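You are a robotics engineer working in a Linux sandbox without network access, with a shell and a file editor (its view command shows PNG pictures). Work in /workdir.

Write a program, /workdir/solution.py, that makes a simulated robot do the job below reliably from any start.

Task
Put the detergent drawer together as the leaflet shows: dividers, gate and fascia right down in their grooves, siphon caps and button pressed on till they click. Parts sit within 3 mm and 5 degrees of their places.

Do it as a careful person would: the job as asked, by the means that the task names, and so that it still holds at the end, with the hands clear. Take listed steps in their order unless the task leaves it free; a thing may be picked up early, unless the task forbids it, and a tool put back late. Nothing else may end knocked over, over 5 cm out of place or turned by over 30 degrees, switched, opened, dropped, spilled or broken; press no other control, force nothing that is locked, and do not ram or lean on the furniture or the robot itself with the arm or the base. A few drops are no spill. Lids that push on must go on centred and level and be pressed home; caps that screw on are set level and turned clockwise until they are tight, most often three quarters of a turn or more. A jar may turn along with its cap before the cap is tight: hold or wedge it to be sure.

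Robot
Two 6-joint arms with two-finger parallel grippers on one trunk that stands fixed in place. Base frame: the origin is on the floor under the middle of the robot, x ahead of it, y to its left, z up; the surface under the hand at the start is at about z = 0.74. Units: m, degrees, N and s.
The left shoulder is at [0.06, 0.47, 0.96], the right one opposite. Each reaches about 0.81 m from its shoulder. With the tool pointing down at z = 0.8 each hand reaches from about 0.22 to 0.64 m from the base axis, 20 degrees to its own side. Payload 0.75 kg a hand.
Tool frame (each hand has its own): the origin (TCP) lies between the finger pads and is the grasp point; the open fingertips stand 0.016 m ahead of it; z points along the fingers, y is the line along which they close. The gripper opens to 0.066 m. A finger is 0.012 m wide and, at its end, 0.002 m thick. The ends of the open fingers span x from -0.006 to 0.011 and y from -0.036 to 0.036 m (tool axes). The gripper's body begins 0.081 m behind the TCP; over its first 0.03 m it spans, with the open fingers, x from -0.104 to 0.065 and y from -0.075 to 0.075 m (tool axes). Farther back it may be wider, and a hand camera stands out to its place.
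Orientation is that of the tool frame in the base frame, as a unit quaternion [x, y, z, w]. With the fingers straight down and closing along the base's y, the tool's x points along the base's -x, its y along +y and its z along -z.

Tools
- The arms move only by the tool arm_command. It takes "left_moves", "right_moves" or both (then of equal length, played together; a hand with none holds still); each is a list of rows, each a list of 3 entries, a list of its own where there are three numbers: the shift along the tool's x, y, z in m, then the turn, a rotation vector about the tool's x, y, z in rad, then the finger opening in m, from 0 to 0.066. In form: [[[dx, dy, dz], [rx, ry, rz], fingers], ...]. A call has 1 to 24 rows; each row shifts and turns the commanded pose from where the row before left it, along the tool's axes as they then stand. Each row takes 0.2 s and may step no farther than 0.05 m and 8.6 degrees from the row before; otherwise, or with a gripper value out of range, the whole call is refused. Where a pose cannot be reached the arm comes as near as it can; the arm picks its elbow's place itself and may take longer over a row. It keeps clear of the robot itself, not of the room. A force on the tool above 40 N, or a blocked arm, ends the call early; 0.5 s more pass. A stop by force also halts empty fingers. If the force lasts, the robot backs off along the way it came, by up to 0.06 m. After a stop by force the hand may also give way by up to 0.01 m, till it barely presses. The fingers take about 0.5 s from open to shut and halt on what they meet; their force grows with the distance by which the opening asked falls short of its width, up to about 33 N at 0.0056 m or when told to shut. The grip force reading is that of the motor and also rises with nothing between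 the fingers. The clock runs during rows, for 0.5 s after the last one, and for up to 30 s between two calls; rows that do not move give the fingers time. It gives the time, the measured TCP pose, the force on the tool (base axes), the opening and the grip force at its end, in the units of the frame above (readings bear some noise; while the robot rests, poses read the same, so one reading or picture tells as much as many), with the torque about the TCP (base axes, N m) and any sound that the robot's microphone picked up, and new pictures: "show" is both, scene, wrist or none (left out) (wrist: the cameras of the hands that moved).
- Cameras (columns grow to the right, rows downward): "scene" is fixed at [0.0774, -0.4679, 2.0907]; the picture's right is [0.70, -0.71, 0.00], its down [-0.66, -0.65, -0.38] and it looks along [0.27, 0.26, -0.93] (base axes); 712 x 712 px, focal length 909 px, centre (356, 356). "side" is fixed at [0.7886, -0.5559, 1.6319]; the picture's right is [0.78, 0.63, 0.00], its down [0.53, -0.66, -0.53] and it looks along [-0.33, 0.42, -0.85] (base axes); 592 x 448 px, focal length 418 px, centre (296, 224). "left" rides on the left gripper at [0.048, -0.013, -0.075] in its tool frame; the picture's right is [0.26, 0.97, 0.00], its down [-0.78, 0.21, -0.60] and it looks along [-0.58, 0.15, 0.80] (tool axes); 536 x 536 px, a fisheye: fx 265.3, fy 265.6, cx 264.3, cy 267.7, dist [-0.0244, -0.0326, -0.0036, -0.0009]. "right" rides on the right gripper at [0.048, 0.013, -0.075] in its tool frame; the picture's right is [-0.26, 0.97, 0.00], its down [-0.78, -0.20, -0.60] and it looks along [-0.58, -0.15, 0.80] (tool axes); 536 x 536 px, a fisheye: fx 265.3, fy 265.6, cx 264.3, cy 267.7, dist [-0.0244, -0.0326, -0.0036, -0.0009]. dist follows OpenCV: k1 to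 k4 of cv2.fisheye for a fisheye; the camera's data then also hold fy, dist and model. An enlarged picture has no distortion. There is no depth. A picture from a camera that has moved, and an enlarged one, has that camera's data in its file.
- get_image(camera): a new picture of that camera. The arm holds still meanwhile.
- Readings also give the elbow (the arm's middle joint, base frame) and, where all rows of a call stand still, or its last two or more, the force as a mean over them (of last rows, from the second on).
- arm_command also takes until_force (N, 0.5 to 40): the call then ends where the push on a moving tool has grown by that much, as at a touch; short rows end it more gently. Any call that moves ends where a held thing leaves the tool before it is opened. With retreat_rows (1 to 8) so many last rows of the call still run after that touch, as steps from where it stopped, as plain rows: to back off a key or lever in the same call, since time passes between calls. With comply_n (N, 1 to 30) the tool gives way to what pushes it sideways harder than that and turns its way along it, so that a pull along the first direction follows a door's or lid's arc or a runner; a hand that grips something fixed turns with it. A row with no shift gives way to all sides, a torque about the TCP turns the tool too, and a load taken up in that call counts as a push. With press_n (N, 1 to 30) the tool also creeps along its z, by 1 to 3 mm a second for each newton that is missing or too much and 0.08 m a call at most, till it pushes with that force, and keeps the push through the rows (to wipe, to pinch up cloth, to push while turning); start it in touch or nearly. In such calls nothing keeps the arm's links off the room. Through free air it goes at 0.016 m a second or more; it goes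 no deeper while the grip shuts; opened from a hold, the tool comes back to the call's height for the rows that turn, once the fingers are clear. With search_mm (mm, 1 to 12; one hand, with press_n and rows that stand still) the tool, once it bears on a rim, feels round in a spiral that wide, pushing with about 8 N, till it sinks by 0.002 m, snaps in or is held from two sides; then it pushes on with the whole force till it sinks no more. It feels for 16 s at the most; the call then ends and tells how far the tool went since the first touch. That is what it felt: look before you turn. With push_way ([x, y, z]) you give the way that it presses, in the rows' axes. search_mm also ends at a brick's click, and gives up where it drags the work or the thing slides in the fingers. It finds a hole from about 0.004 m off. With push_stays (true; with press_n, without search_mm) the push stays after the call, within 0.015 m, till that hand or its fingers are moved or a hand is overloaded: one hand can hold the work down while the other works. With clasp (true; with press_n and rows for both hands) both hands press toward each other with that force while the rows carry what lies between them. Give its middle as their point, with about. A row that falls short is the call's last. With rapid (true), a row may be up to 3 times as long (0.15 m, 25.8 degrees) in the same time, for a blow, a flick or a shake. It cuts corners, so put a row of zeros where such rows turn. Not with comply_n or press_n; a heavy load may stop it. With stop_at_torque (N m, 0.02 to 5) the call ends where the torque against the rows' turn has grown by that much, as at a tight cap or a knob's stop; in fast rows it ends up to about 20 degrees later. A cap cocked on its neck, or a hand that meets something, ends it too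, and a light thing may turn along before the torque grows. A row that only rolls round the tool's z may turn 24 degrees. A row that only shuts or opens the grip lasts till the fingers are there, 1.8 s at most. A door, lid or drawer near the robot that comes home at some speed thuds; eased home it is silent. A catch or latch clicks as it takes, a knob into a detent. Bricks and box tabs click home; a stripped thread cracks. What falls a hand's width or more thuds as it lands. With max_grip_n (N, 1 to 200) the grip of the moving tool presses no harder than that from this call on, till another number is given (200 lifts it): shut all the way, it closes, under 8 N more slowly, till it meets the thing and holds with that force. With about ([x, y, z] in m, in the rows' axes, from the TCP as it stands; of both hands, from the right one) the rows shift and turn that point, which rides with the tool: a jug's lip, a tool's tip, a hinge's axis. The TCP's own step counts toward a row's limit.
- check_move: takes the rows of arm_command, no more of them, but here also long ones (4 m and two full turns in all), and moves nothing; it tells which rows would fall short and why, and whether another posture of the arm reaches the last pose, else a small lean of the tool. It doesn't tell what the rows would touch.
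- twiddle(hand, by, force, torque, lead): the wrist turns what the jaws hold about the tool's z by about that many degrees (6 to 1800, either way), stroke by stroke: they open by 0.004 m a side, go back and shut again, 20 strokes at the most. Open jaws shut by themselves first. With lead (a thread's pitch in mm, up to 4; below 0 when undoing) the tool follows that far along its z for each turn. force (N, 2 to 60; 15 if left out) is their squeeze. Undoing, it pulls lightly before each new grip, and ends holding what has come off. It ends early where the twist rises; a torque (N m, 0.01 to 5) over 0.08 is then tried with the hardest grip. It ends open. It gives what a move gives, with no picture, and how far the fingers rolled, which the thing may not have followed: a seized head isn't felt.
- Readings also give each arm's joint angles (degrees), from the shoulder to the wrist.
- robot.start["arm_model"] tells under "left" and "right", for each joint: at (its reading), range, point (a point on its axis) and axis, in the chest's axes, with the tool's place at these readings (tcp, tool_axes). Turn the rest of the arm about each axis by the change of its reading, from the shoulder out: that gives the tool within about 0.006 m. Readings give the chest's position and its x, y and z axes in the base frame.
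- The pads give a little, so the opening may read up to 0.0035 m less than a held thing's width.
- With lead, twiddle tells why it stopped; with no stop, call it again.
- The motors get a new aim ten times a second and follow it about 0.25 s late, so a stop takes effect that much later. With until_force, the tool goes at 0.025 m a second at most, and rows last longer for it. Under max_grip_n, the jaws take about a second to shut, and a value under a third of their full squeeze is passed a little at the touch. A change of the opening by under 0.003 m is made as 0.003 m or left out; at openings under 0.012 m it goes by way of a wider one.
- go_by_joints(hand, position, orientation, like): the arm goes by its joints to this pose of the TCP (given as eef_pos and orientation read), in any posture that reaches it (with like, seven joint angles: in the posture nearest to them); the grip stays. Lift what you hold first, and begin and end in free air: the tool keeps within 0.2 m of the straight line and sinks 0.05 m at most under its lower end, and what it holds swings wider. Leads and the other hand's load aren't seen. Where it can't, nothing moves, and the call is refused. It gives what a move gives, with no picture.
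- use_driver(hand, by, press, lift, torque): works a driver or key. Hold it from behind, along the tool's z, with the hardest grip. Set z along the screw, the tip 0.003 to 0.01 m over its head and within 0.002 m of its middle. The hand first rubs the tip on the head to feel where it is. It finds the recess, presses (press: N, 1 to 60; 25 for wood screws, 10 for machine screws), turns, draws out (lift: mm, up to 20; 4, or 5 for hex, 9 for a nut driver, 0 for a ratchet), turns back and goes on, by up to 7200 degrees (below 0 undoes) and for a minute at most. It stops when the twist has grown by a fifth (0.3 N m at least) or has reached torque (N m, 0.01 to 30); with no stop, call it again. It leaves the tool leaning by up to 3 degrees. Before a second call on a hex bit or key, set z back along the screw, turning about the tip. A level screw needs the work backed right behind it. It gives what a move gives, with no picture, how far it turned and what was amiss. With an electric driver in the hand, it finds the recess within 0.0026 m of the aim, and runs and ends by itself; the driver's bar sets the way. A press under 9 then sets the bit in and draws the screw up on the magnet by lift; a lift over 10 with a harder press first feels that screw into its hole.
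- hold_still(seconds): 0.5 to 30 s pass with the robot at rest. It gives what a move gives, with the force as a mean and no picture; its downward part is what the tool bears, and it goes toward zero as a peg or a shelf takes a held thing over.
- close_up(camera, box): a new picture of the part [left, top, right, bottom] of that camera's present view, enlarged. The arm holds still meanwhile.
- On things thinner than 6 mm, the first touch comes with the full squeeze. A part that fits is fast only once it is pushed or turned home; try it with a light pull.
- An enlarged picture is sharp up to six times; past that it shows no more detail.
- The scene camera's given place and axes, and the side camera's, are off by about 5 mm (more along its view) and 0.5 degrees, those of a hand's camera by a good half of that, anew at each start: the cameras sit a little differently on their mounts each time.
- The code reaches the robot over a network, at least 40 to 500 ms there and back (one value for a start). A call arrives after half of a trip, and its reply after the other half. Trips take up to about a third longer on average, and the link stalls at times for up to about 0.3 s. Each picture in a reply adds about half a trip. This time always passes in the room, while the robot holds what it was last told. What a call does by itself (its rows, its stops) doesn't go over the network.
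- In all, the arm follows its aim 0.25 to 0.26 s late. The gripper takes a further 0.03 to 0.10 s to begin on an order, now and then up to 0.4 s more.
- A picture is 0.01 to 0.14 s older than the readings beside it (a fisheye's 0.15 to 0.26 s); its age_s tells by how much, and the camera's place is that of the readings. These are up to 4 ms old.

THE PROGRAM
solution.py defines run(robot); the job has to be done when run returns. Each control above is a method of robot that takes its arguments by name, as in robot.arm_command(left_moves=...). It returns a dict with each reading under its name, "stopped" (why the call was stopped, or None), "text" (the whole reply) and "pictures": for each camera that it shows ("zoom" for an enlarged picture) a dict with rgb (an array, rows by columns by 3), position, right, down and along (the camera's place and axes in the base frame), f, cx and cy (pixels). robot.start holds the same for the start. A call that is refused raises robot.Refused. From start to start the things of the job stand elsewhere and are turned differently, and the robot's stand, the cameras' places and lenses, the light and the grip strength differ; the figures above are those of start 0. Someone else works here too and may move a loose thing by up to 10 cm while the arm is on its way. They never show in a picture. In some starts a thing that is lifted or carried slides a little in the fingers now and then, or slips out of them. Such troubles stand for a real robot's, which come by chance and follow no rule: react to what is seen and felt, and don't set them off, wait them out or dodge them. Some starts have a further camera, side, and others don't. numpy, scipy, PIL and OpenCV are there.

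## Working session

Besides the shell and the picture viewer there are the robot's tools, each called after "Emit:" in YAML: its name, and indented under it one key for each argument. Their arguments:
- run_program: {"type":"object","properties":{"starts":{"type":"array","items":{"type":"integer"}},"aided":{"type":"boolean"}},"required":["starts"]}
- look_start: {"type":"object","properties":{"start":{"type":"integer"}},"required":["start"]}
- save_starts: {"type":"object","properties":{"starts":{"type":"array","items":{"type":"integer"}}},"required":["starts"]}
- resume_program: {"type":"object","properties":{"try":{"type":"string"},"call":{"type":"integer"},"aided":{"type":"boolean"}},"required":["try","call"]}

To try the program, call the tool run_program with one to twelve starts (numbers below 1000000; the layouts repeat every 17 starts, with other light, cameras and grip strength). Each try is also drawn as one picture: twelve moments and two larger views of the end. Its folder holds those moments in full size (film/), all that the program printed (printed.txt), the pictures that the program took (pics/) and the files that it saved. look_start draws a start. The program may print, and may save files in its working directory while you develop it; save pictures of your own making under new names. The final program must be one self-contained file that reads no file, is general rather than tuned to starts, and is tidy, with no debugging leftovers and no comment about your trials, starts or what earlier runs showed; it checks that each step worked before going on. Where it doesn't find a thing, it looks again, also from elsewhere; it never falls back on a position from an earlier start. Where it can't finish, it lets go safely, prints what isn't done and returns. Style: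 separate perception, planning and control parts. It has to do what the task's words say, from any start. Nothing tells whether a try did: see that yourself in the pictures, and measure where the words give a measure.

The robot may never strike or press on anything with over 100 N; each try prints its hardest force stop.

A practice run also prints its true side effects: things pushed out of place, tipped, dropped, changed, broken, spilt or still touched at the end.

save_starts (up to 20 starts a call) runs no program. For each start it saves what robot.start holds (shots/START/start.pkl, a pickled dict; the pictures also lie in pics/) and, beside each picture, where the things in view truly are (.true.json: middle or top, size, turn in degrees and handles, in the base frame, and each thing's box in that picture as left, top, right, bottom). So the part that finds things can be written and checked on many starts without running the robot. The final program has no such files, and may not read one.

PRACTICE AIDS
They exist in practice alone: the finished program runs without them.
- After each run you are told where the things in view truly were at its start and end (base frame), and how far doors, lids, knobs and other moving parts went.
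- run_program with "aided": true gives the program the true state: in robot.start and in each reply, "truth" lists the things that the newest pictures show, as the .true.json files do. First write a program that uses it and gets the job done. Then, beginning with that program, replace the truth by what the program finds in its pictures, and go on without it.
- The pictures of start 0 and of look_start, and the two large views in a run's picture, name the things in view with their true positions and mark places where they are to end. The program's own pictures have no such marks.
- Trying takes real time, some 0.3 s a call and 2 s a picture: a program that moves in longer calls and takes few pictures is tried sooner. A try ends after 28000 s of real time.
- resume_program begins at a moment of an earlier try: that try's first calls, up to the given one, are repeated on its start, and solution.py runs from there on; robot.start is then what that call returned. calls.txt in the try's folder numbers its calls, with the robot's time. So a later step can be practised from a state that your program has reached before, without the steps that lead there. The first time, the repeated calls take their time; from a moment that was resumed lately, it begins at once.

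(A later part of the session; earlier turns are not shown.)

View /workdir/view/a.png

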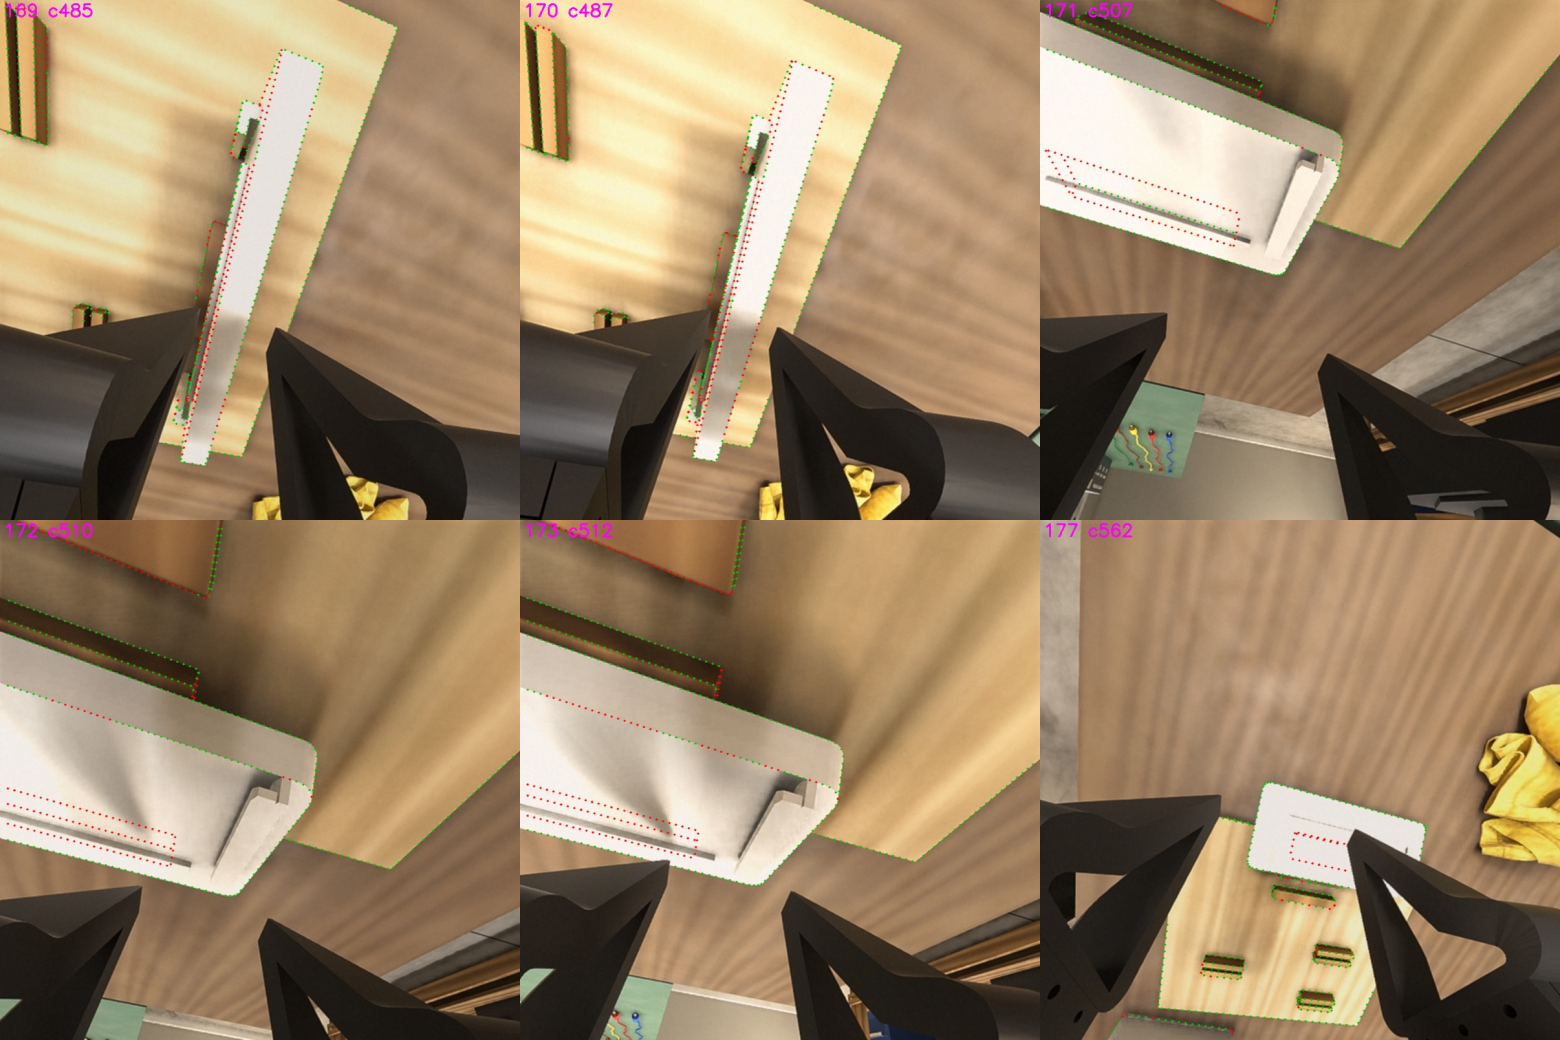

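```bash
cd /workdir && ls runs | tr '\n' ' '; echo; grep -l "left the tool\|slipped" runs/*/notes.txt | while read f; do echo $f; grep -B6 "TROUBLE.*\(left the tool\|slipped\)" $f | grep "take\|gripped\|TROUBLE" | cut -c1-160; done; grep -h "take fascia" runs/0{38,39,45}*/notes.txt | cut -c1-110; cat src/27_gripper.py
```

```text
037_start62 037_start67 038_start55 038_start62 038_start67 038_start69 038_start74 038_start80 038_start81 038_start82 039_start100 039_start101 039_start86 039_start89 039_start92 039_start96 039_start97 039_start98 040_start101 041_start101 041_start50 041_start52 041_start57 041_start58 041_start74 041_start80 041_start82 042_start101 042_start50 042_start52 042_start57 042_start58 042_start74 042_start82 042_start89 043_start57 044_start57 045_start103 045_start106 045_start108 045_start109 045_start113 045_start114 045_start117 045_start118 
runs/038_start74/notes.txt
[137 283s] gripped [ 0.9   0.58 -1.23] 0.0111
[138 286s] TROUBLE the left arm was stopped: stopped in row 6 (left hand): the held thing left the tool; the commanded pose is now the measured one
runs/039_start97/notes.txt
[31 71s] gripped [ 0.79 -0.23 -1.4 ] 0.002
[35 79s] TROUBLE the right arm was stopped: stopped in row 10 (right hand): the held thing left the tool; the commanded pose is now the measured one
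runs/045_start103/notes.txt
[489 1170s] gripped [-0.27 -0.25 -0.3 ] 0.0112
[490 1173s] TROUBLE the left arm was stopped: stopped in row 10 (left hand): the held thing left the tool; the commanded pose is now the measured one
runs/045_start118/notes.txt
[496 1212s] gripped [-1.04  0.77 -0.57] 0.011
[500 1224s] TROUBLE the left arm was stopped: stopped in row 20 (left hand): the held thing left the tool; the commanded pose is now the measured one
[421 803s] take fascia left -5.14 lean 45.0 [-21.83 -58.5   27.8 ] 0.033 0.013000000000000001
[446 849s] take fascia left -2.12 lean 8.0 [-6.    3.95 70.56] 0.012 0.013000000000000001
[451 956s] take fascia left -2.38 lean 10.0 [-6.    3.95 70.56] 0.012 0.013000000000000001
[490 992s] take fascia left -3.12 lean 29.0 [-6.   -2.08 71.19] 0.012 0.013000000000000001
[374 769s] take fascia left -2.04 lean 8.0 [-6.    3.95 70.56] 0.012 0.013000000000000001
[130 269s] take fascia left -1.03 lean 2.0 [-6.   2.8 71. ] 0.012 0.013000000000000001
[156 328s] take fascia left -1.25 lean 17.0 [-6.    5.03 69.97] 0.012 0.013000000000000001
[565 1218s] take fascia left -2.03 lean 9.0 [-6.    3.95 70.56] 0.012 0.013000000000000001
[489 969s] take fascia left -1.66 lean 15.0 [-6.    5.03 69.97] 0.012 0.013000000000000001
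[547 1040s] take fascia left -1.76 lean 16.0 [-6.    5.03 69.97] 0.012 0.013000000000000001
[630 1314s] take fascia left -4.32 lean 38.0 [ 15.03 -62.7   37.99] 0.0086 0.013000000000000001
[675 1423s] take fascia left -2.7 lean 29.0 [-6.    6.92 68.39] 0.012 0.013000000000000001
[445 1002s] take fascia left -8.22 lean 22.0 [-6.   -6.03 69.24] 0.012 0.013000000000000001
[432 902s] take fascia left -2.2 lean 8.0 [-6.    3.95 70.56] 0.012 0.013000000000000001
[437 839s] take fascia left -2.21 lean 8.0 [-6.    3.95 70.56] 0.012 0.013000000000000001
[409 794s] take fascia left -1.45 lean 24.0 [-6.    6.03 69.24] 0.012 0.013000000000000001
[422 838s] take fascia left -2.51 lean 1.0 [-6.   2.8 71. ] 0.012 0.013000000000000001
[587 1267s] take fascia left -1.94 lean 9.0 [-6.    3.95 70.56] 0.012 0.013000000000000001
[452 854s] take fascia left -2.02 lean 8.0 [-6.    3.95 70.56] 0.012 0.013000000000000001
[482 1157s] take fascia left -2.12 lean 9.0 [-6.    3.95 70.56] 0.012 0.013000000000000001
[507 1217s] take fascia left -4.59 lean 26.0 [-21.83 -58.5   27.8 ] 0.033 0.013000000000000001
[535 1281s] take fascia left -6.09 lean 26.0 [-21.83 -58.5   27.8 ] 0.033 0.013000000000000001
[565 1355s] take fascia left -5.33 lean 44.0 [-20.93 -58.5   29.95] 0.033 0.013000000000000001
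[586 1421s] take fascia left -7.67 lean 60.0 [-21.83  58.5   27.8 ] 0.033 0.013000000000000001
[610 1503s] take fascia left -7.68 lean 60.0 [-21.83  58.5   27.8 ] 0.033 0.013000000000000001
[476 1068s] take fascia left -2.17 lean 8.0 [-6.    3.95 70.56] 0.012 0.013000000000000001
[101 259s] take fascia left -1.0 lean 1.0 [-6.   2.8 71. ] 0.012 0.013000000000000001
[498 1136s] take fascia left -2.64 lean 1.0 [-6.   2.8 71. ] 0.012 0.013000000000000001
[493 1085s] take fascia left -1.46 lean 24.0 [-6.    6.03 69.24] 0.012 0.013000000000000001
[461 1053s] take fascia left -2.21 lean 16.0 [-6.    5.03 69.97] 0.012 0.013000000000000001
[606 1303s] take fascia left -2.24 lean 8.0 [-6.    3.95 70.56] 0.012 0.013000000000000001
[487 1137s] take fascia left -6.1 lean 56.0 [-21.83  58.5   27.8 ] 0.033 0.013000000000000001
[530 1246s] take fascia left -2.31 lean 31.0 [-6.    6.92 68.39] 0.012 0.013000000000000001
[489 1196s] take fascia left -2.19 lean 29.0 [-6.   -2.08 71.19] 0.012 0.013000000000000001
# ======================================================================================
# The gripper, and the ways it can hold things (millimetres)
# ======================================================================================

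WIDEST = 0.066
FINGERTIP = np.array([2.8, 0, 16]) * MM
PADS = np.array([2.8, 0, 9]) * MM
DOWN = np.diag([-1.0, 1.0, -1.0])


def finger_corners(side, half_gap, grown=0.0):
    tip = box((-2.2 - grown, 7.9 + grown), (-grown, 1.65 + grown), (16 + grown,))
    root = box((-22.9 - grown, 20.2 + grown), (5.7 - grown, 27.5 + grown), (-44,))
    return [(x, side * (half_gap + y), z) for x, y, z in tip + root]


def finger_shapes(width):
    """What the fingers hide from the hand's camera."""
    half_gap = max(width / 2 / MM, 0.5) - 0.5
    roots = [box((-25, 25), (side * (half_gap + 5.5), side * (half_gap + 45)), (-65, -42)) for side in (-1, 1)]
    return solids("robot", *(finger_corners(side, half_gap, 0.7) for side in (-1, 1)), *roots)


def hand_shapes(width):
    """What a hand hides from the other one's camera."""
    fingers = [finger_corners(side, width / 2 / MM, 1.0) for side in (-1, 1)]
    return solids("robot", *fingers, *(corners for corners, _ in HAND_BOXES))


def lattice(corners, counts):
    """Points on the skin of a warped box, whose corners come in the order that box() gives."""
    shares = np.stack(np.meshgrid(*(np.linspace(0, 1, n) for n in counts), indexing="ij"), -1).reshape(-1, 3)
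    shares = shares[((shares == 0) | (shares == 1)).any(1)]
    weights = [np.where(corner, shares, 1 - shares).prod(1) for corner in itertools.product((0, 1), repeat=3)]
    return np.transpose(weights) @ np.array(corners) * MM


FINGER_POINTS = np.vstack([lattice(finger_corners(side, 0), (19, 5, 2)) for side in (-1, 1)])
FINGER_SIDES = np.repeat([-1.0, 1.0], len(FINGER_POINTS) // 2)
HAND_BOXES = [(box((-30, 30), (-62, 62), (-70, -44)), (6, 11, 2)),
              (box((-35, 45), (-75, 75), (-95, -70)), (7, 13, 2)),
              (box((45, 66), (-28, 28), (-90, -62)), (3, 6, 3)),
              (box((-104, -35), (-24, 24), (-135, -88)), (7, 5, 4)),
              (box((-40, 40), (-40, 40), (-240, -95)), (4, 4, 7))]
HAND_POINTS = np.vstack([lattice(corners, counts) for corners, counts in HAND_BOXES])
HAND_CORNERS = np.array(box((-30, 30), (-62, 0, 62), (-44,)) + box((-35, 45), (-75, 75), (-70,))
                        + box((66, -104), (-26, 26), (-75, -135)) + box((-40, 40), (-40, 40), (-160, -240))
                        + box((3,), (-25, 25), (16, -14))) * MM


def tool_turns(closing, approach, tilts):
    for tilt, y in itertools.product(tilts, (closing, -closing)):
        z = rot(closing, tilt) @ approach
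        yield np.c_[np.cross(y, z), y, z]


def pinches(point, closing, width, inset=8, tilts=np.arange(-45, 46, 7.5), room=13, penalty=0.0):
    """Grips from above whose pads meet at a point, so far in from the fingertips, leaning about the closing line."""
    return [(pose(np.array(point) * MM - R @ (FINGERTIP - Z * inset * MM), R), width * MM, room * MM, penalty, True)
            for R in tool_turns(closing, -Z, tilts)]


def nips(point, closing, width, face, room=13, penalty=1.5, seats=True):
    """Shallow grips on a thing that lies with this face up: the fingertips go no deeper than the point."""
    grips = []
    for R in tool_turns(closing, -face, (0, -30, 30, -37.5, 37.5, -45, 45, -52.5, 52.5)):
        corner = FINGERTIP - 0.005 * X * np.sign(np.round(R[:, 0] @ face, 3))
        grips.append((pose(np.array(point) * MM - R @ corner, R), width * MM, room * MM, penalty, seats))
    return grips


def round_pinches(height, closing, width, inset):
    """Grips from any side on a small thing, and less liked ones for tight spots."""
    tilts = np.arange(-90, 91, 7.5)
    return (pinches((0, 0, height), closing, width, inset, tilts)
            + pinches((0, 0, height), closing, width, inset - 2, tilts, room=7, penalty=1.2))


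END_FOR_END = pose((0, 0, 0.04), rot(Y, 180))
ALL_ROUND, BY_15, STEEP = np.arange(-180, 180, 7.5), np.arange(-45, 46, 15), np.arange(30, 61, 5)
PINCHES = {
    "drawer": [pinches((x, 56.5 * s, 38), Y, 3, tilts=BY_15) for x in (-75, 14, 75) for s in (-1, 1)]
              + [pinches((113.5 * s, y, 38), X, 3, tilts=BY_15) for y in (-28, 28) for s in (-1, 1)],
    "long divider": [pinches((x, 0, 35), Y, 3, 9, penalty=0.5 * (x != 14)) for x in (14, -56, 58)]
                    + [nips((x, 1.9 * s, 32), X, 8.6, s * Y, seats=False) for x, s in GROOVES],
    "short divider": [pinches((0, 0, 35), Y, 3, 9), pinches((14, 0, 37), Y, 3, 9, STEEP, penalty=1.5),
                      nips((0, -1.3, 33), X, 53, Y, room=11)],
    "gate": [pinches((0, 0, 42), Y, 3, 9), pinches((4, 0, 45), Y, 3, 9, STEEP, penalty=1.5),
             nips((0, -1.3, 46), X, 22, Y), nips((0, -1.3, 31), X, 53, Y, 11, 2)],
    "cap": [round_pinches(29, Y, 16, 5), pinches((0, 0, 14), Y, 16, 3, (-90, 90), 7, 2),
            pinches((0, 0, 34), Y, 16, 3, np.arange(-90, 91, 15), 7, 2), nips((-5, 0, 20), Z, 40, X, 9, 3, False),
            [(END_FOR_END @ T, width, room, 3, False) for T, width, room, *_ in pinches((0, 0, 29), Y, 16, 5, BY_15)]],
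    "cover": [pinches((0, 0, 16), Y, 5.6, 4.5), pinches((0, 0, 17), Y, 5.6, 3.5, penalty=0.3)],
    "button": [round_pinches(20, Y, 22, 4.5), round_pinches(20, X, 16, 4.5),
               nips((2, 0, 19), Y, 22, X, 8, 2), nips((0, 2, 19), X, 16, Y, 8, 2),
               nips((-4, 0, 13.2), Z, 26.5, X, 9, 3, False), nips((0, -5, 13.2), Z, 26.5, Y, 9, 3, False),
               nips((-3, 0, 2.5), Y, 12, X, 9, 3, False), nips((0, -3, 2.5), X, 8, Y, 9, 3, False)],
    "fascia": [pinches((-6, 0, 62), X, 12, 7)]
              + [nips((-5, 58.5 * s, 22), Y, 33, -X, seats=False) for s in (-1, 1)]
              + [nips((1, 62.7 * s, 30), Y, 8.6, X, seats=False) for s in (-1, 1)],
}


class Grips:
    """Tool poses in a thing's frame, the widths they hold, how much wider the fingers come to them,
    how little they are liked, and whether the thing can be put into the drawer with them."""

    def __init__(self, *columns):
        self.columns = columns
        self.poses, self.widths, self.rooms, self.penalties, self.seats = columns

    def __getitem__(self, rows):
        return Grips(*(column[rows] for column in self.columns))

    def __len__(self):
        return len(self.widths)


def gather(grips):
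    return Grips(*(np.array(column) for column in zip(*grips)))


GRIPS = {name: gather((twin @ T, *rest) for twin in KINDS[name].twins for family in families for T, *rest in family)
         for name, families in PINCHES.items()}
```

```bash
cd /workdir && sed -n 1,94p src/25_shapes.py; cat src/50_planning.py
```

```text
# ======================================================================================
# The things of the job (millimetres, origin under the middle of each)
# ======================================================================================

TABLE = 0.74
BOARD = 9 * MM


def solids(tone, *pieces):
    return [Solid(corners, tone) for corners in pieces]


def groove(place, foot, top):
    """Two ribs with a flared mouth; place maps (across, out from the wall, z) to the thing."""
    levels = [(foot, 1.75), (top - 3, 1.75), (top, 3.1)]
    return [[place(side * across, out, z) for z, inner in levels for across in (inner, 4.3) for out in (0, 4)]
            for side in (-1, 1)]


def drawer_shape():
    pieces = [box((-115, 115), (-58, 58), (0, 4))]
    for s in (-1, 1):
        pieces += [box((-115, 115), (55 * s, 58 * s), (4, 48)), box((112 * s, 115 * s), (-55, 55), (4, 48)),
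                   box((-115, -112), (58 * s, 63 * s), (0, 44)) + box((-114.2, -112.8), (58 * s, 61 * s), (48,)),
                   box((99 + 4.25 * s, 99 + 8 * s), (-38, -18), (4, 44)),
                   box((94.75, 103.25), (-28 + 6.3 * s, -28 + 10 * s), (4, 44))]
        pieces += groove(lambda across, out, z: (s * (112 - out), across, z), 4, 48)
    for x, s in GROOVES:
        pieces += groove(lambda across, out, z: (x + across, s * (55 - out), z), 4, 48)
    for x in POSTS:
        pieces += [lathe([(4, 6), (4, 32.8), (2.8, 34)], x, 28), lathe([(7, 4), (7, 6)], x, 28)]
    return solids("white", *pieces)


def long_divider_shape():
    pieces = [box((-111.5, 111.5), (-1.5, 1.5), (0, 44))]
    for x, s in GROOVES:
        pieces += groove(lambda across, out, z: (x + across, s * (1.5 + out), z), 0, 44)
    return solids("white", *pieces)


def fascia_shape():
    """The slab with its finger recess lies at x < 0, the channels for the drawer at x > 0."""
    arc = np.linspace(0, np.pi / 2, 5)

    def rounded(ends, xs):
        return [(x, s * (69 + 6 * np.cos(a)), 35 + t * (29 + 6 * np.sin(a)))
                for x in xs for s in ends for t in (-1, 1) for a in arc]

    front = (-12, -4)
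    pieces = [rounded((-1, 1), (-4, 0)), box(front, (-42, 42), (0, 14)), box(front, (-42, 42), (36, 70)),
              box((0, 2.8), (-50, 50), (48, 51))]
    for s in (-1, 1):
        pieces += [rounded((s,), front) + box(front, (42 * s,), (0, 70)),
                   box((0, 7), (63.3 * s, 67 * s), (0, 47)), box((3.5, 7), (58.4 * s, 63.3 * s), (0, 47))]
    return solids("white", *pieces)


def cover_shape():
    skirts = [box((12 * s, 64 * s), (23.5 * t, 25 * t), (0, 6)) for s in (-1, 1) for t in (-1, 1)]
    return (solids("blue", box((-75, 75), (-29, 29), (6, 8.3)), box((-20, 20), (-2.8, 2.8), (8.3, 21)), *skirts)
            + solids("hole", *(lathe([(12, 8), (12, 8.35)], x) for x in (-55, 55))))


def button_shape():
    arc = np.linspace(0, np.pi / 2, 4)
    octant = [(6 + 2 * np.cos(a) * np.cos(b), 9 + 2 * np.sin(a) * np.cos(b), 5 + 2 * np.sin(b)) for a in arc for b in arc]
    head = [np.multiply(point, signs) + (0, 0, 19) for point in octant for signs in box(*[(-1, 1)] * 3)]
    stem = box((-4, 4), (-6, 6), (1.5, 12)) + box((-2.8, 2.8), (-4.8, 4.8), (0,))
    return solids("orange", head, stem, *(box((x - 0.8, x + 0.8), (-7.6, 7.6), (26, 26.5)) for x in (-4, 0, 4)))


def divider_board_shape():
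    rails = [box((x + 1.9 * s, x + 7.9 * s), (y - 20, y + 20), (9, 20)) for x, y in RAILS for s in (-1, 1)]
    rails += [box(xs, (-30, 30), (9, 20)) for xs in ((-60, -51), (-82, -73))]
    return solids("wood", box((-110, 110), (-120, 120), (0, 9))) + solids("peg", *rails)


def siphon_board_shape():
    holders = [box((x - 20, x + 20), (85 + 1.9 * s, 85 + 7.9 * s), (9, 20)) for x in (-75, 75) for s in (-1, 1)]
    holders += [lathe([(3.8, 9), (3.8, 19)], x, -70, 12) for x in (-70, 0)] + [box((55, 85), (-85, -55), (9, 22))]
    return solids("wood", box((-125, 125), (-120, 120), (0, 9))) + solids("peg", *holders)


GROOVES = ((-36, 1), (38, 1), (-10, -1))
POSTS = (1, 75)
RAILS = ((5, 50), (70, 50), (38, -60))
BLOCK = np.array([70, -70, 22]) * MM


class Kind:
    """A shape, the ways it can rest, and the turns about z that leave it the same."""

    def __init__(self, shape, rests=(), turns=1, stands=True):
# ======================================================================================
# Planning
# ======================================================================================

class Relief:
    """How high things stand over each spot of the table."""

    LOW, SHAPE = np.array([-0.1, -0.9]), (1100, 1700)

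    def __init__(self, bodies):
        self.bodies, self.height = bodies, np.full(self.SHAPE, TABLE, np.float32)
        for body in bodies:
            for solid in body.solids:
                self._add(solid, body.frame.world())
        self._grown = {}

    def _add(self, solid, T):
        corners = (apply(T, solid.corners)[:, :2] - self.LOW) / MM
        low = np.clip(np.floor(corners.min(0)), 0, self.SHAPE).astype(int)
        high = np.clip(np.ceil(corners.max(0)) + 1, 0, self.SHAPE).astype(int)
        spots = np.moveaxis(np.mgrid[low[0]:high[0], low[1]:high[1]], 0, -1) * MM + self.LOW
        normals = solid.normals @ T[:3, :3].T
        room = solid.offsets + normals @ T[:3, 3] - spots @ normals[:, :2].T
        slope = np.where(np.abs(normals[:, 2]) < 1e-6, 1e-6, normals[:, 2])
        top, bottom = (room / slope)[..., slope > 0].min(-1), (room / slope)[..., slope < 0].max(-1)
        patch = self.height[low[0]:high[0], low[1]:high[1]]
        patch[:] = np.where(top >= bottom, np.maximum(patch, top), patch)

    def under(self, points, margin):
        """The greatest height within so many millimetres of each point."""
        if margin not in self._grown:
            disc = cv2.getStructuringElement(cv2.MORPH_ELLIPSE, (2 * margin + 1,) * 2)
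            self._grown[margin] = cv2.dilate(self.height, disc)
        cells = np.clip(np.rint((points[..., :2] - self.LOW) / MM).astype(int), 0, np.array(self.SHAPE) - 1)
        return self._grown[margin][cells[..., 0], cells[..., 1]]

    def overlap(self, poses, points, margin):
        """For each pose, how far these points of it must rise to be clear."""
        placed = points @ np.swapaxes(poses[:, :3, :3], 1, 2) + poses[:, None, :3, 3]
        return (self.under(placed, margin) - placed[..., 2]).max(1)

    def rise(self, tools, openings, margin):
        """For each tool pose, how far the gripper must rise to be clear, by a margin in millimetres."""
        gaps = np.broadcast_to(openings, len(tools))[:, None, None] / 2 * FINGER_SIDES[:, None] * Y
        return np.maximum(self.overlap(tools, FINGER_POINTS + gaps, margin), self.hand_rise(tools, margin))

    def hand_rise(self, tools, margin):
        """The same for the gripper's body alone, which is less surely placed than its fingers."""
        return self.overlap(tools, HAND_POINTS, 7 + min(3 * margin, 13)) + (1 + min(2 * margin, 15)) * MM


MARGINS = (1, 2, 4)
LEAST_SLACK = 4.5
ROOM_TO_LEAVE = 0.010


def lean(tools):
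    return np.degrees(np.arccos(np.clip(-tools[..., 2, 2], -1, 1)))


def trunk_clearance(arm, tools):
    """How far the hand stays from the bar in front of the trunk and from its arm's own foot."""
    x, y, z = np.moveaxis(tools[:, :3, :3] @ HAND_CORNERS.T + tools[:, :3, 3:], 1, 0)
    radius = np.hypot(x - arm.kinematics.shoulder[0], y - arm.kinematics.shoulder[1])
    bar = np.minimum(np.maximum(x - 0.185, z - 0.85), np.maximum(x - 0.13, z - 0.92))
    return np.minimum(bar, np.maximum(radius - 0.11, z - 0.95)).min(1)


def reach_quality(arm, tools):
    """From 0 for poses that the arm takes with ease, down to -inf for those out of its reach.

    Poses at which something has gone wrong before count as harder.
    """
    poses = tools.reshape(-1, 4, 4)
    quality = np.full(len(poses), -np.inf)
    slack = arm.kinematics.slack(arm.calibration.rough_joints_for(poses))
    rows = np.flatnonzero(slack > LEAST_SLACK)
    poses = poses[rows]
    clearance = trunk_clearance(arm, poses)
    poses[:, 2, 3] += 0.05
    slack = np.minimum(slack[rows], arm.kinematics.slack(arm.calibration.rough_joints_for(poses)))
    strain = 3 * ((1 - ramp(slack, 8, 22)) ** 2 + 1 - ramp(slack, LEAST_SLACK, 8) + (1 - ramp(clearance, 0, 0.03)) ** 2)
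    for snag in arm.snags:
        alike = (poses[:, :3, :3] * snag[:3, :3]).sum((1, 2)) > 1 + 2 * np.cos(np.radians(12))
        strain += 1.5 * (alike & (norm(poses[:, :3, 3] - snag[:3, 3], axis=1) < 0.05))
    quality[rows] = np.where((slack > LEAST_SLACK) & (clearance > 0), -strain, -np.inf)
    return quality.reshape(tools.shape[:-2]) - (lean(tools) / 50) ** 2


def level_enough(tools, most=62):
    return (lean(tools) < most) & (np.abs(tools[..., 2, 1]) < 0.62)


def taking_quality(tools, grips, around, with_it):
    """How freely the gripper gets to these grips; around is the relief without the thing."""
    quality = np.full(len(tools), -np.inf)
    rows = np.flatnonzero(level_enough(tools))
    for margin in MARGINS:
        if len(rows):
            wide = grips.widths[rows] + grips.rooms[rows]
            rise = np.maximum(with_it.rise(tools[rows], wide, margin), around.rise(tools[rows], grips.widths[rows], margin))
            rows = rows[rise < 0.0007]
            quality[rows] = -2.0 / margin
    return quality - grips.penalties - 4 * np.abs(tools[:, 2, 1])


def leaving_quality(tools, widths, around, limit, most_lean=62):
    """How freely the gripper can let go at these poses or at most limit above them, and how far above."""
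    quality, height = np.full(len(tools), -np.inf), np.zeros(len(tools))
    rows = np.flatnonzero(level_enough(tools, most_lean))
    for margin in MARGINS:
        if len(rows):
            rise = np.max([around.rise(tools[rows], widths[rows] + room, margin) for room in (0, ROOM_TO_LEAVE)], 0)
            rows, rise = rows[rise < limit], np.maximum(rise[rise < limit], 0)
            value = -2.0 / margin - 1.5 * rise / limit
            better = value > quality[rows]
            quality[rows[better]], height[rows[better]] = value[better], rise[better]
    return quality, height


def sight_quality(arm, name, grips):
    """How well the hand's camera sees the foot of a thing held so.

    The fascia hides its channels from the front, and the button its stem from above.
    """
    kind = KINDS[name]
    foot = kind.corners[kind.corners[:, 2] < kind.corners[:, 2].min() + 0.007]
    points = (foot - grips.poses[:, None, :3, 3]) @ grips.poses[:, :3, :3]
    eye, axis = arm.camera.nominal[:3, 3], arm.camera.nominal[:3, 2]
    rays = unit(points - eye)
    ahead = np.cross(rays, FINGERTIP + 0.005 * X - eye)[..., 1] < 0
    angle = np.where(ahead, np.degrees(np.arccos(rays @ axis)), 90).min(1)
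    seen_from = placed(grips.poses, eye[None])[:, 0]
    hidden = {"fascia": 6 * (seen_from[:, 0] < -0.006), "button": 1.5 * ramp(unit(seen_from)[:, 2], 0.8, 0.92)}
    return np.where(grips.seats, -4 * ramp(angle, 35, 60) - hidden.get(name, 0), -np.inf)


class Choice:
    """The grips with which an arm can take a thing, or the one with which it holds it."""

    def __init__(self, arm, thing, grips, quality):
        self.arm, self.thing, self.grips, self.quality = arm, thing, grips, quality

    def tools(self, goal):
        """The tool's poses for each of the thing's turns at the goal (rows) and each grip."""
        return (goal @ self.thing.kind.twins)[:, None] @ self.grips.poses

    def leaving(self, goal, relief, limit):
        tools = self.tools(goal)
        widths = np.tile(self.grips.widths, len(tools))
        found = leaving_quality(tools.reshape(-1, 4, 4), widths, relief, limit, 78 if self.thing.held else 62)
        return [values.reshape(tools.shape[:2]) for values in found]


def choices_for(arms, things, bodies):
    """All ways to come by one of these things; one that is in a hand already leaves no other."""
    for arm in arms:
        if arm.holds in things:
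            grip = gather([(inverse(arm.holds.frame.T), arm.width + 0.001, 0.0, 0.0, arm.holds.may_seat)])
            return [Choice(arm, arm.holds, grip, np.zeros(1))]
    found, with_it = [], Relief(bodies)
    for thing in things:
        grips = GRIPS[thing.name]
        tools = thing.pose() @ grips.poses
        free = taking_quality(tools, grips, Relief([body for body in bodies if body is not thing]), with_it)
        for arm in arms:
            quality = (free + reach_quality(arm, tools)).reshape(thing.kind.turns, -1)
            usable = np.flatnonzero(quality.max(0) > -np.inf)
            rows = quality.argmax(0)[usable] * quality.shape[1] + usable
            if len(rows) and (not arm.holds or arm.holds.name == thing.name):
                found.append(Choice(arm, thing, grips[rows], quality.ravel()[rows]))
    return found


class Plan:
    """Which arm takes a thing with which grip, and where the thing is to go."""

    def __init__(self, quality, choice, index, goal):
        self.quality, self.arm, self.thing, self.goal = quality, choice.arm, choice.thing, goal
        self.grip, self.width, self.room, _, self.seats = choice.grips[index].columns


def plan_move(choices, goal, relief, limit, by_sight=True):
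    """The best way to bring one of the things to a pose, or to let it go at most limit above; or None."""
    best = None
    for choice in choices:
        quality = choice.quality + choice.leaving(goal, relief, limit)[0] + reach_quality(choice.arm, choice.tools(goal))
        if by_sight:
            quality += sight_quality(choice.arm, choice.thing.name, choice.grips)
        twin, index = np.unravel_index(quality.argmax(), quality.shape)
        if quality.max() > (best.quality if best else -np.inf):
            best = Plan(quality.max(), choice, index, goal @ choice.thing.kind.twins[twin])
    return best


def pressing_tools(arm, tops, yaws):
    """Poses that put the shut fingertips on these points, leaning away from the shoulder, and their quality."""
    outward = unit((tops - arm.kinematics.shoulder) * (1, 1, 0))
    tilts = np.radians([0, 6, 12, 18, 25, 35])
    leans = Rotation.from_rotvec((np.cross(outward, Z)[:, None] * tilts[:, None]).reshape(-1, 3)).as_matrix()
    turns = (leans[:, None] @ np.array([rot(Z, yaw) @ DOWN for yaw in yaws])).reshape(len(tops), -1, 3, 3)
    tools = np.tile(np.eye(4), turns.shape[:2] + (1, 1))
    tools[..., :3, :3], tools[..., :3, 3] = turns, tops[:, None] - turns @ FINGERTIP
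    return tools, reach_quality(arm, tools) - (lean(tools) / 12) ** 2


def plan_press(arms, thing, relief):
    """The arm and the tool's pose that best press on a thing's top; on a plate the fingertips lie across it."""
    best, top = (-np.inf, None, None), apply(thing.pose(), thing.kind.top)
    across = thing.pose()[:3, 1] * (thing.name not in ("cap", "button"))
    for arm in arms:
        tools, quality = (a[0] for a in pressing_tools(arm, top[None] + 0.003 * Z, ALL_ROUND))
        quality -= 300 * np.maximum(relief.rise(tools, 0, 3), 0) + np.abs(tools[:, 2, 1])
        quality -= 0.1 * np.abs(arm.kinematics.solve(tools) - arm.q).sum(1)
        quality += 2 * np.abs(tools[:, :3, 0] @ across)
        if quality.max() > best[0]:
            best = quality.max(), arm, tools[quality.argmax()]
    if not best[1]:
        raise Trouble("the %s is out of reach" % thing.name)
    return best[1:]


def plan_way(arm, goal, relief):
    """Joint postures that take the tool, and what it holds, up, across and down to a pose."""
    def postures(a, b):
        count = int(np.abs((b - a) / np.radians([6, 5, 6, 7, 7, 7.5])).max()) + 1
        return [a + (b - a) * (k + 1) / count for k in range(count)]

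    def upright(a, b):
        count = int(abs(b[2, 3] - a[2, 3]) / 0.02) + 1
        return [arm.calibration.joints_for(between(a, b, (k + 1) / count)) for k in range(count)]

    start, best = arm.tool(), (-np.inf, None)
    lowest = min(start[2, 3], goal[2, 3])
    for height in np.arange(lowest, max(TABLE + 0.3, lowest + 0.01), 0.02):
        first, last = (shifted(T, Z * max(height - T[2, 3], 0)) for T in (start, goal))
        across = postures(arm.calibration.joints_for(first), arm.calibration.joints_for(last))
        tools = np.array([first] + [arm.calibration.true_pose(q) for q in across])
        tools = np.array([between(a, b, share) for a, b in zip(tools, tools[1:]) for share in (0, 0.5)] + [last])
        rise = relief.rise(tools, arm.opening, 14)
        if arm.holds:
            rise = np.maximum(rise, relief.overlap(tools @ arm.holds.frame.T, arm.holds.kind.skin, 14))
        way = upright(start, first) * int(height > start[2, 3]) + across + upright(last, goal) * int(height > goal[2, 3])
        best = max(best, (-rise.max() - 10 * (not arm.can_follow(way)), way), key=lambda offer: offer[0])
        if best[0] > 0.025:
            break
    return best[1]
```

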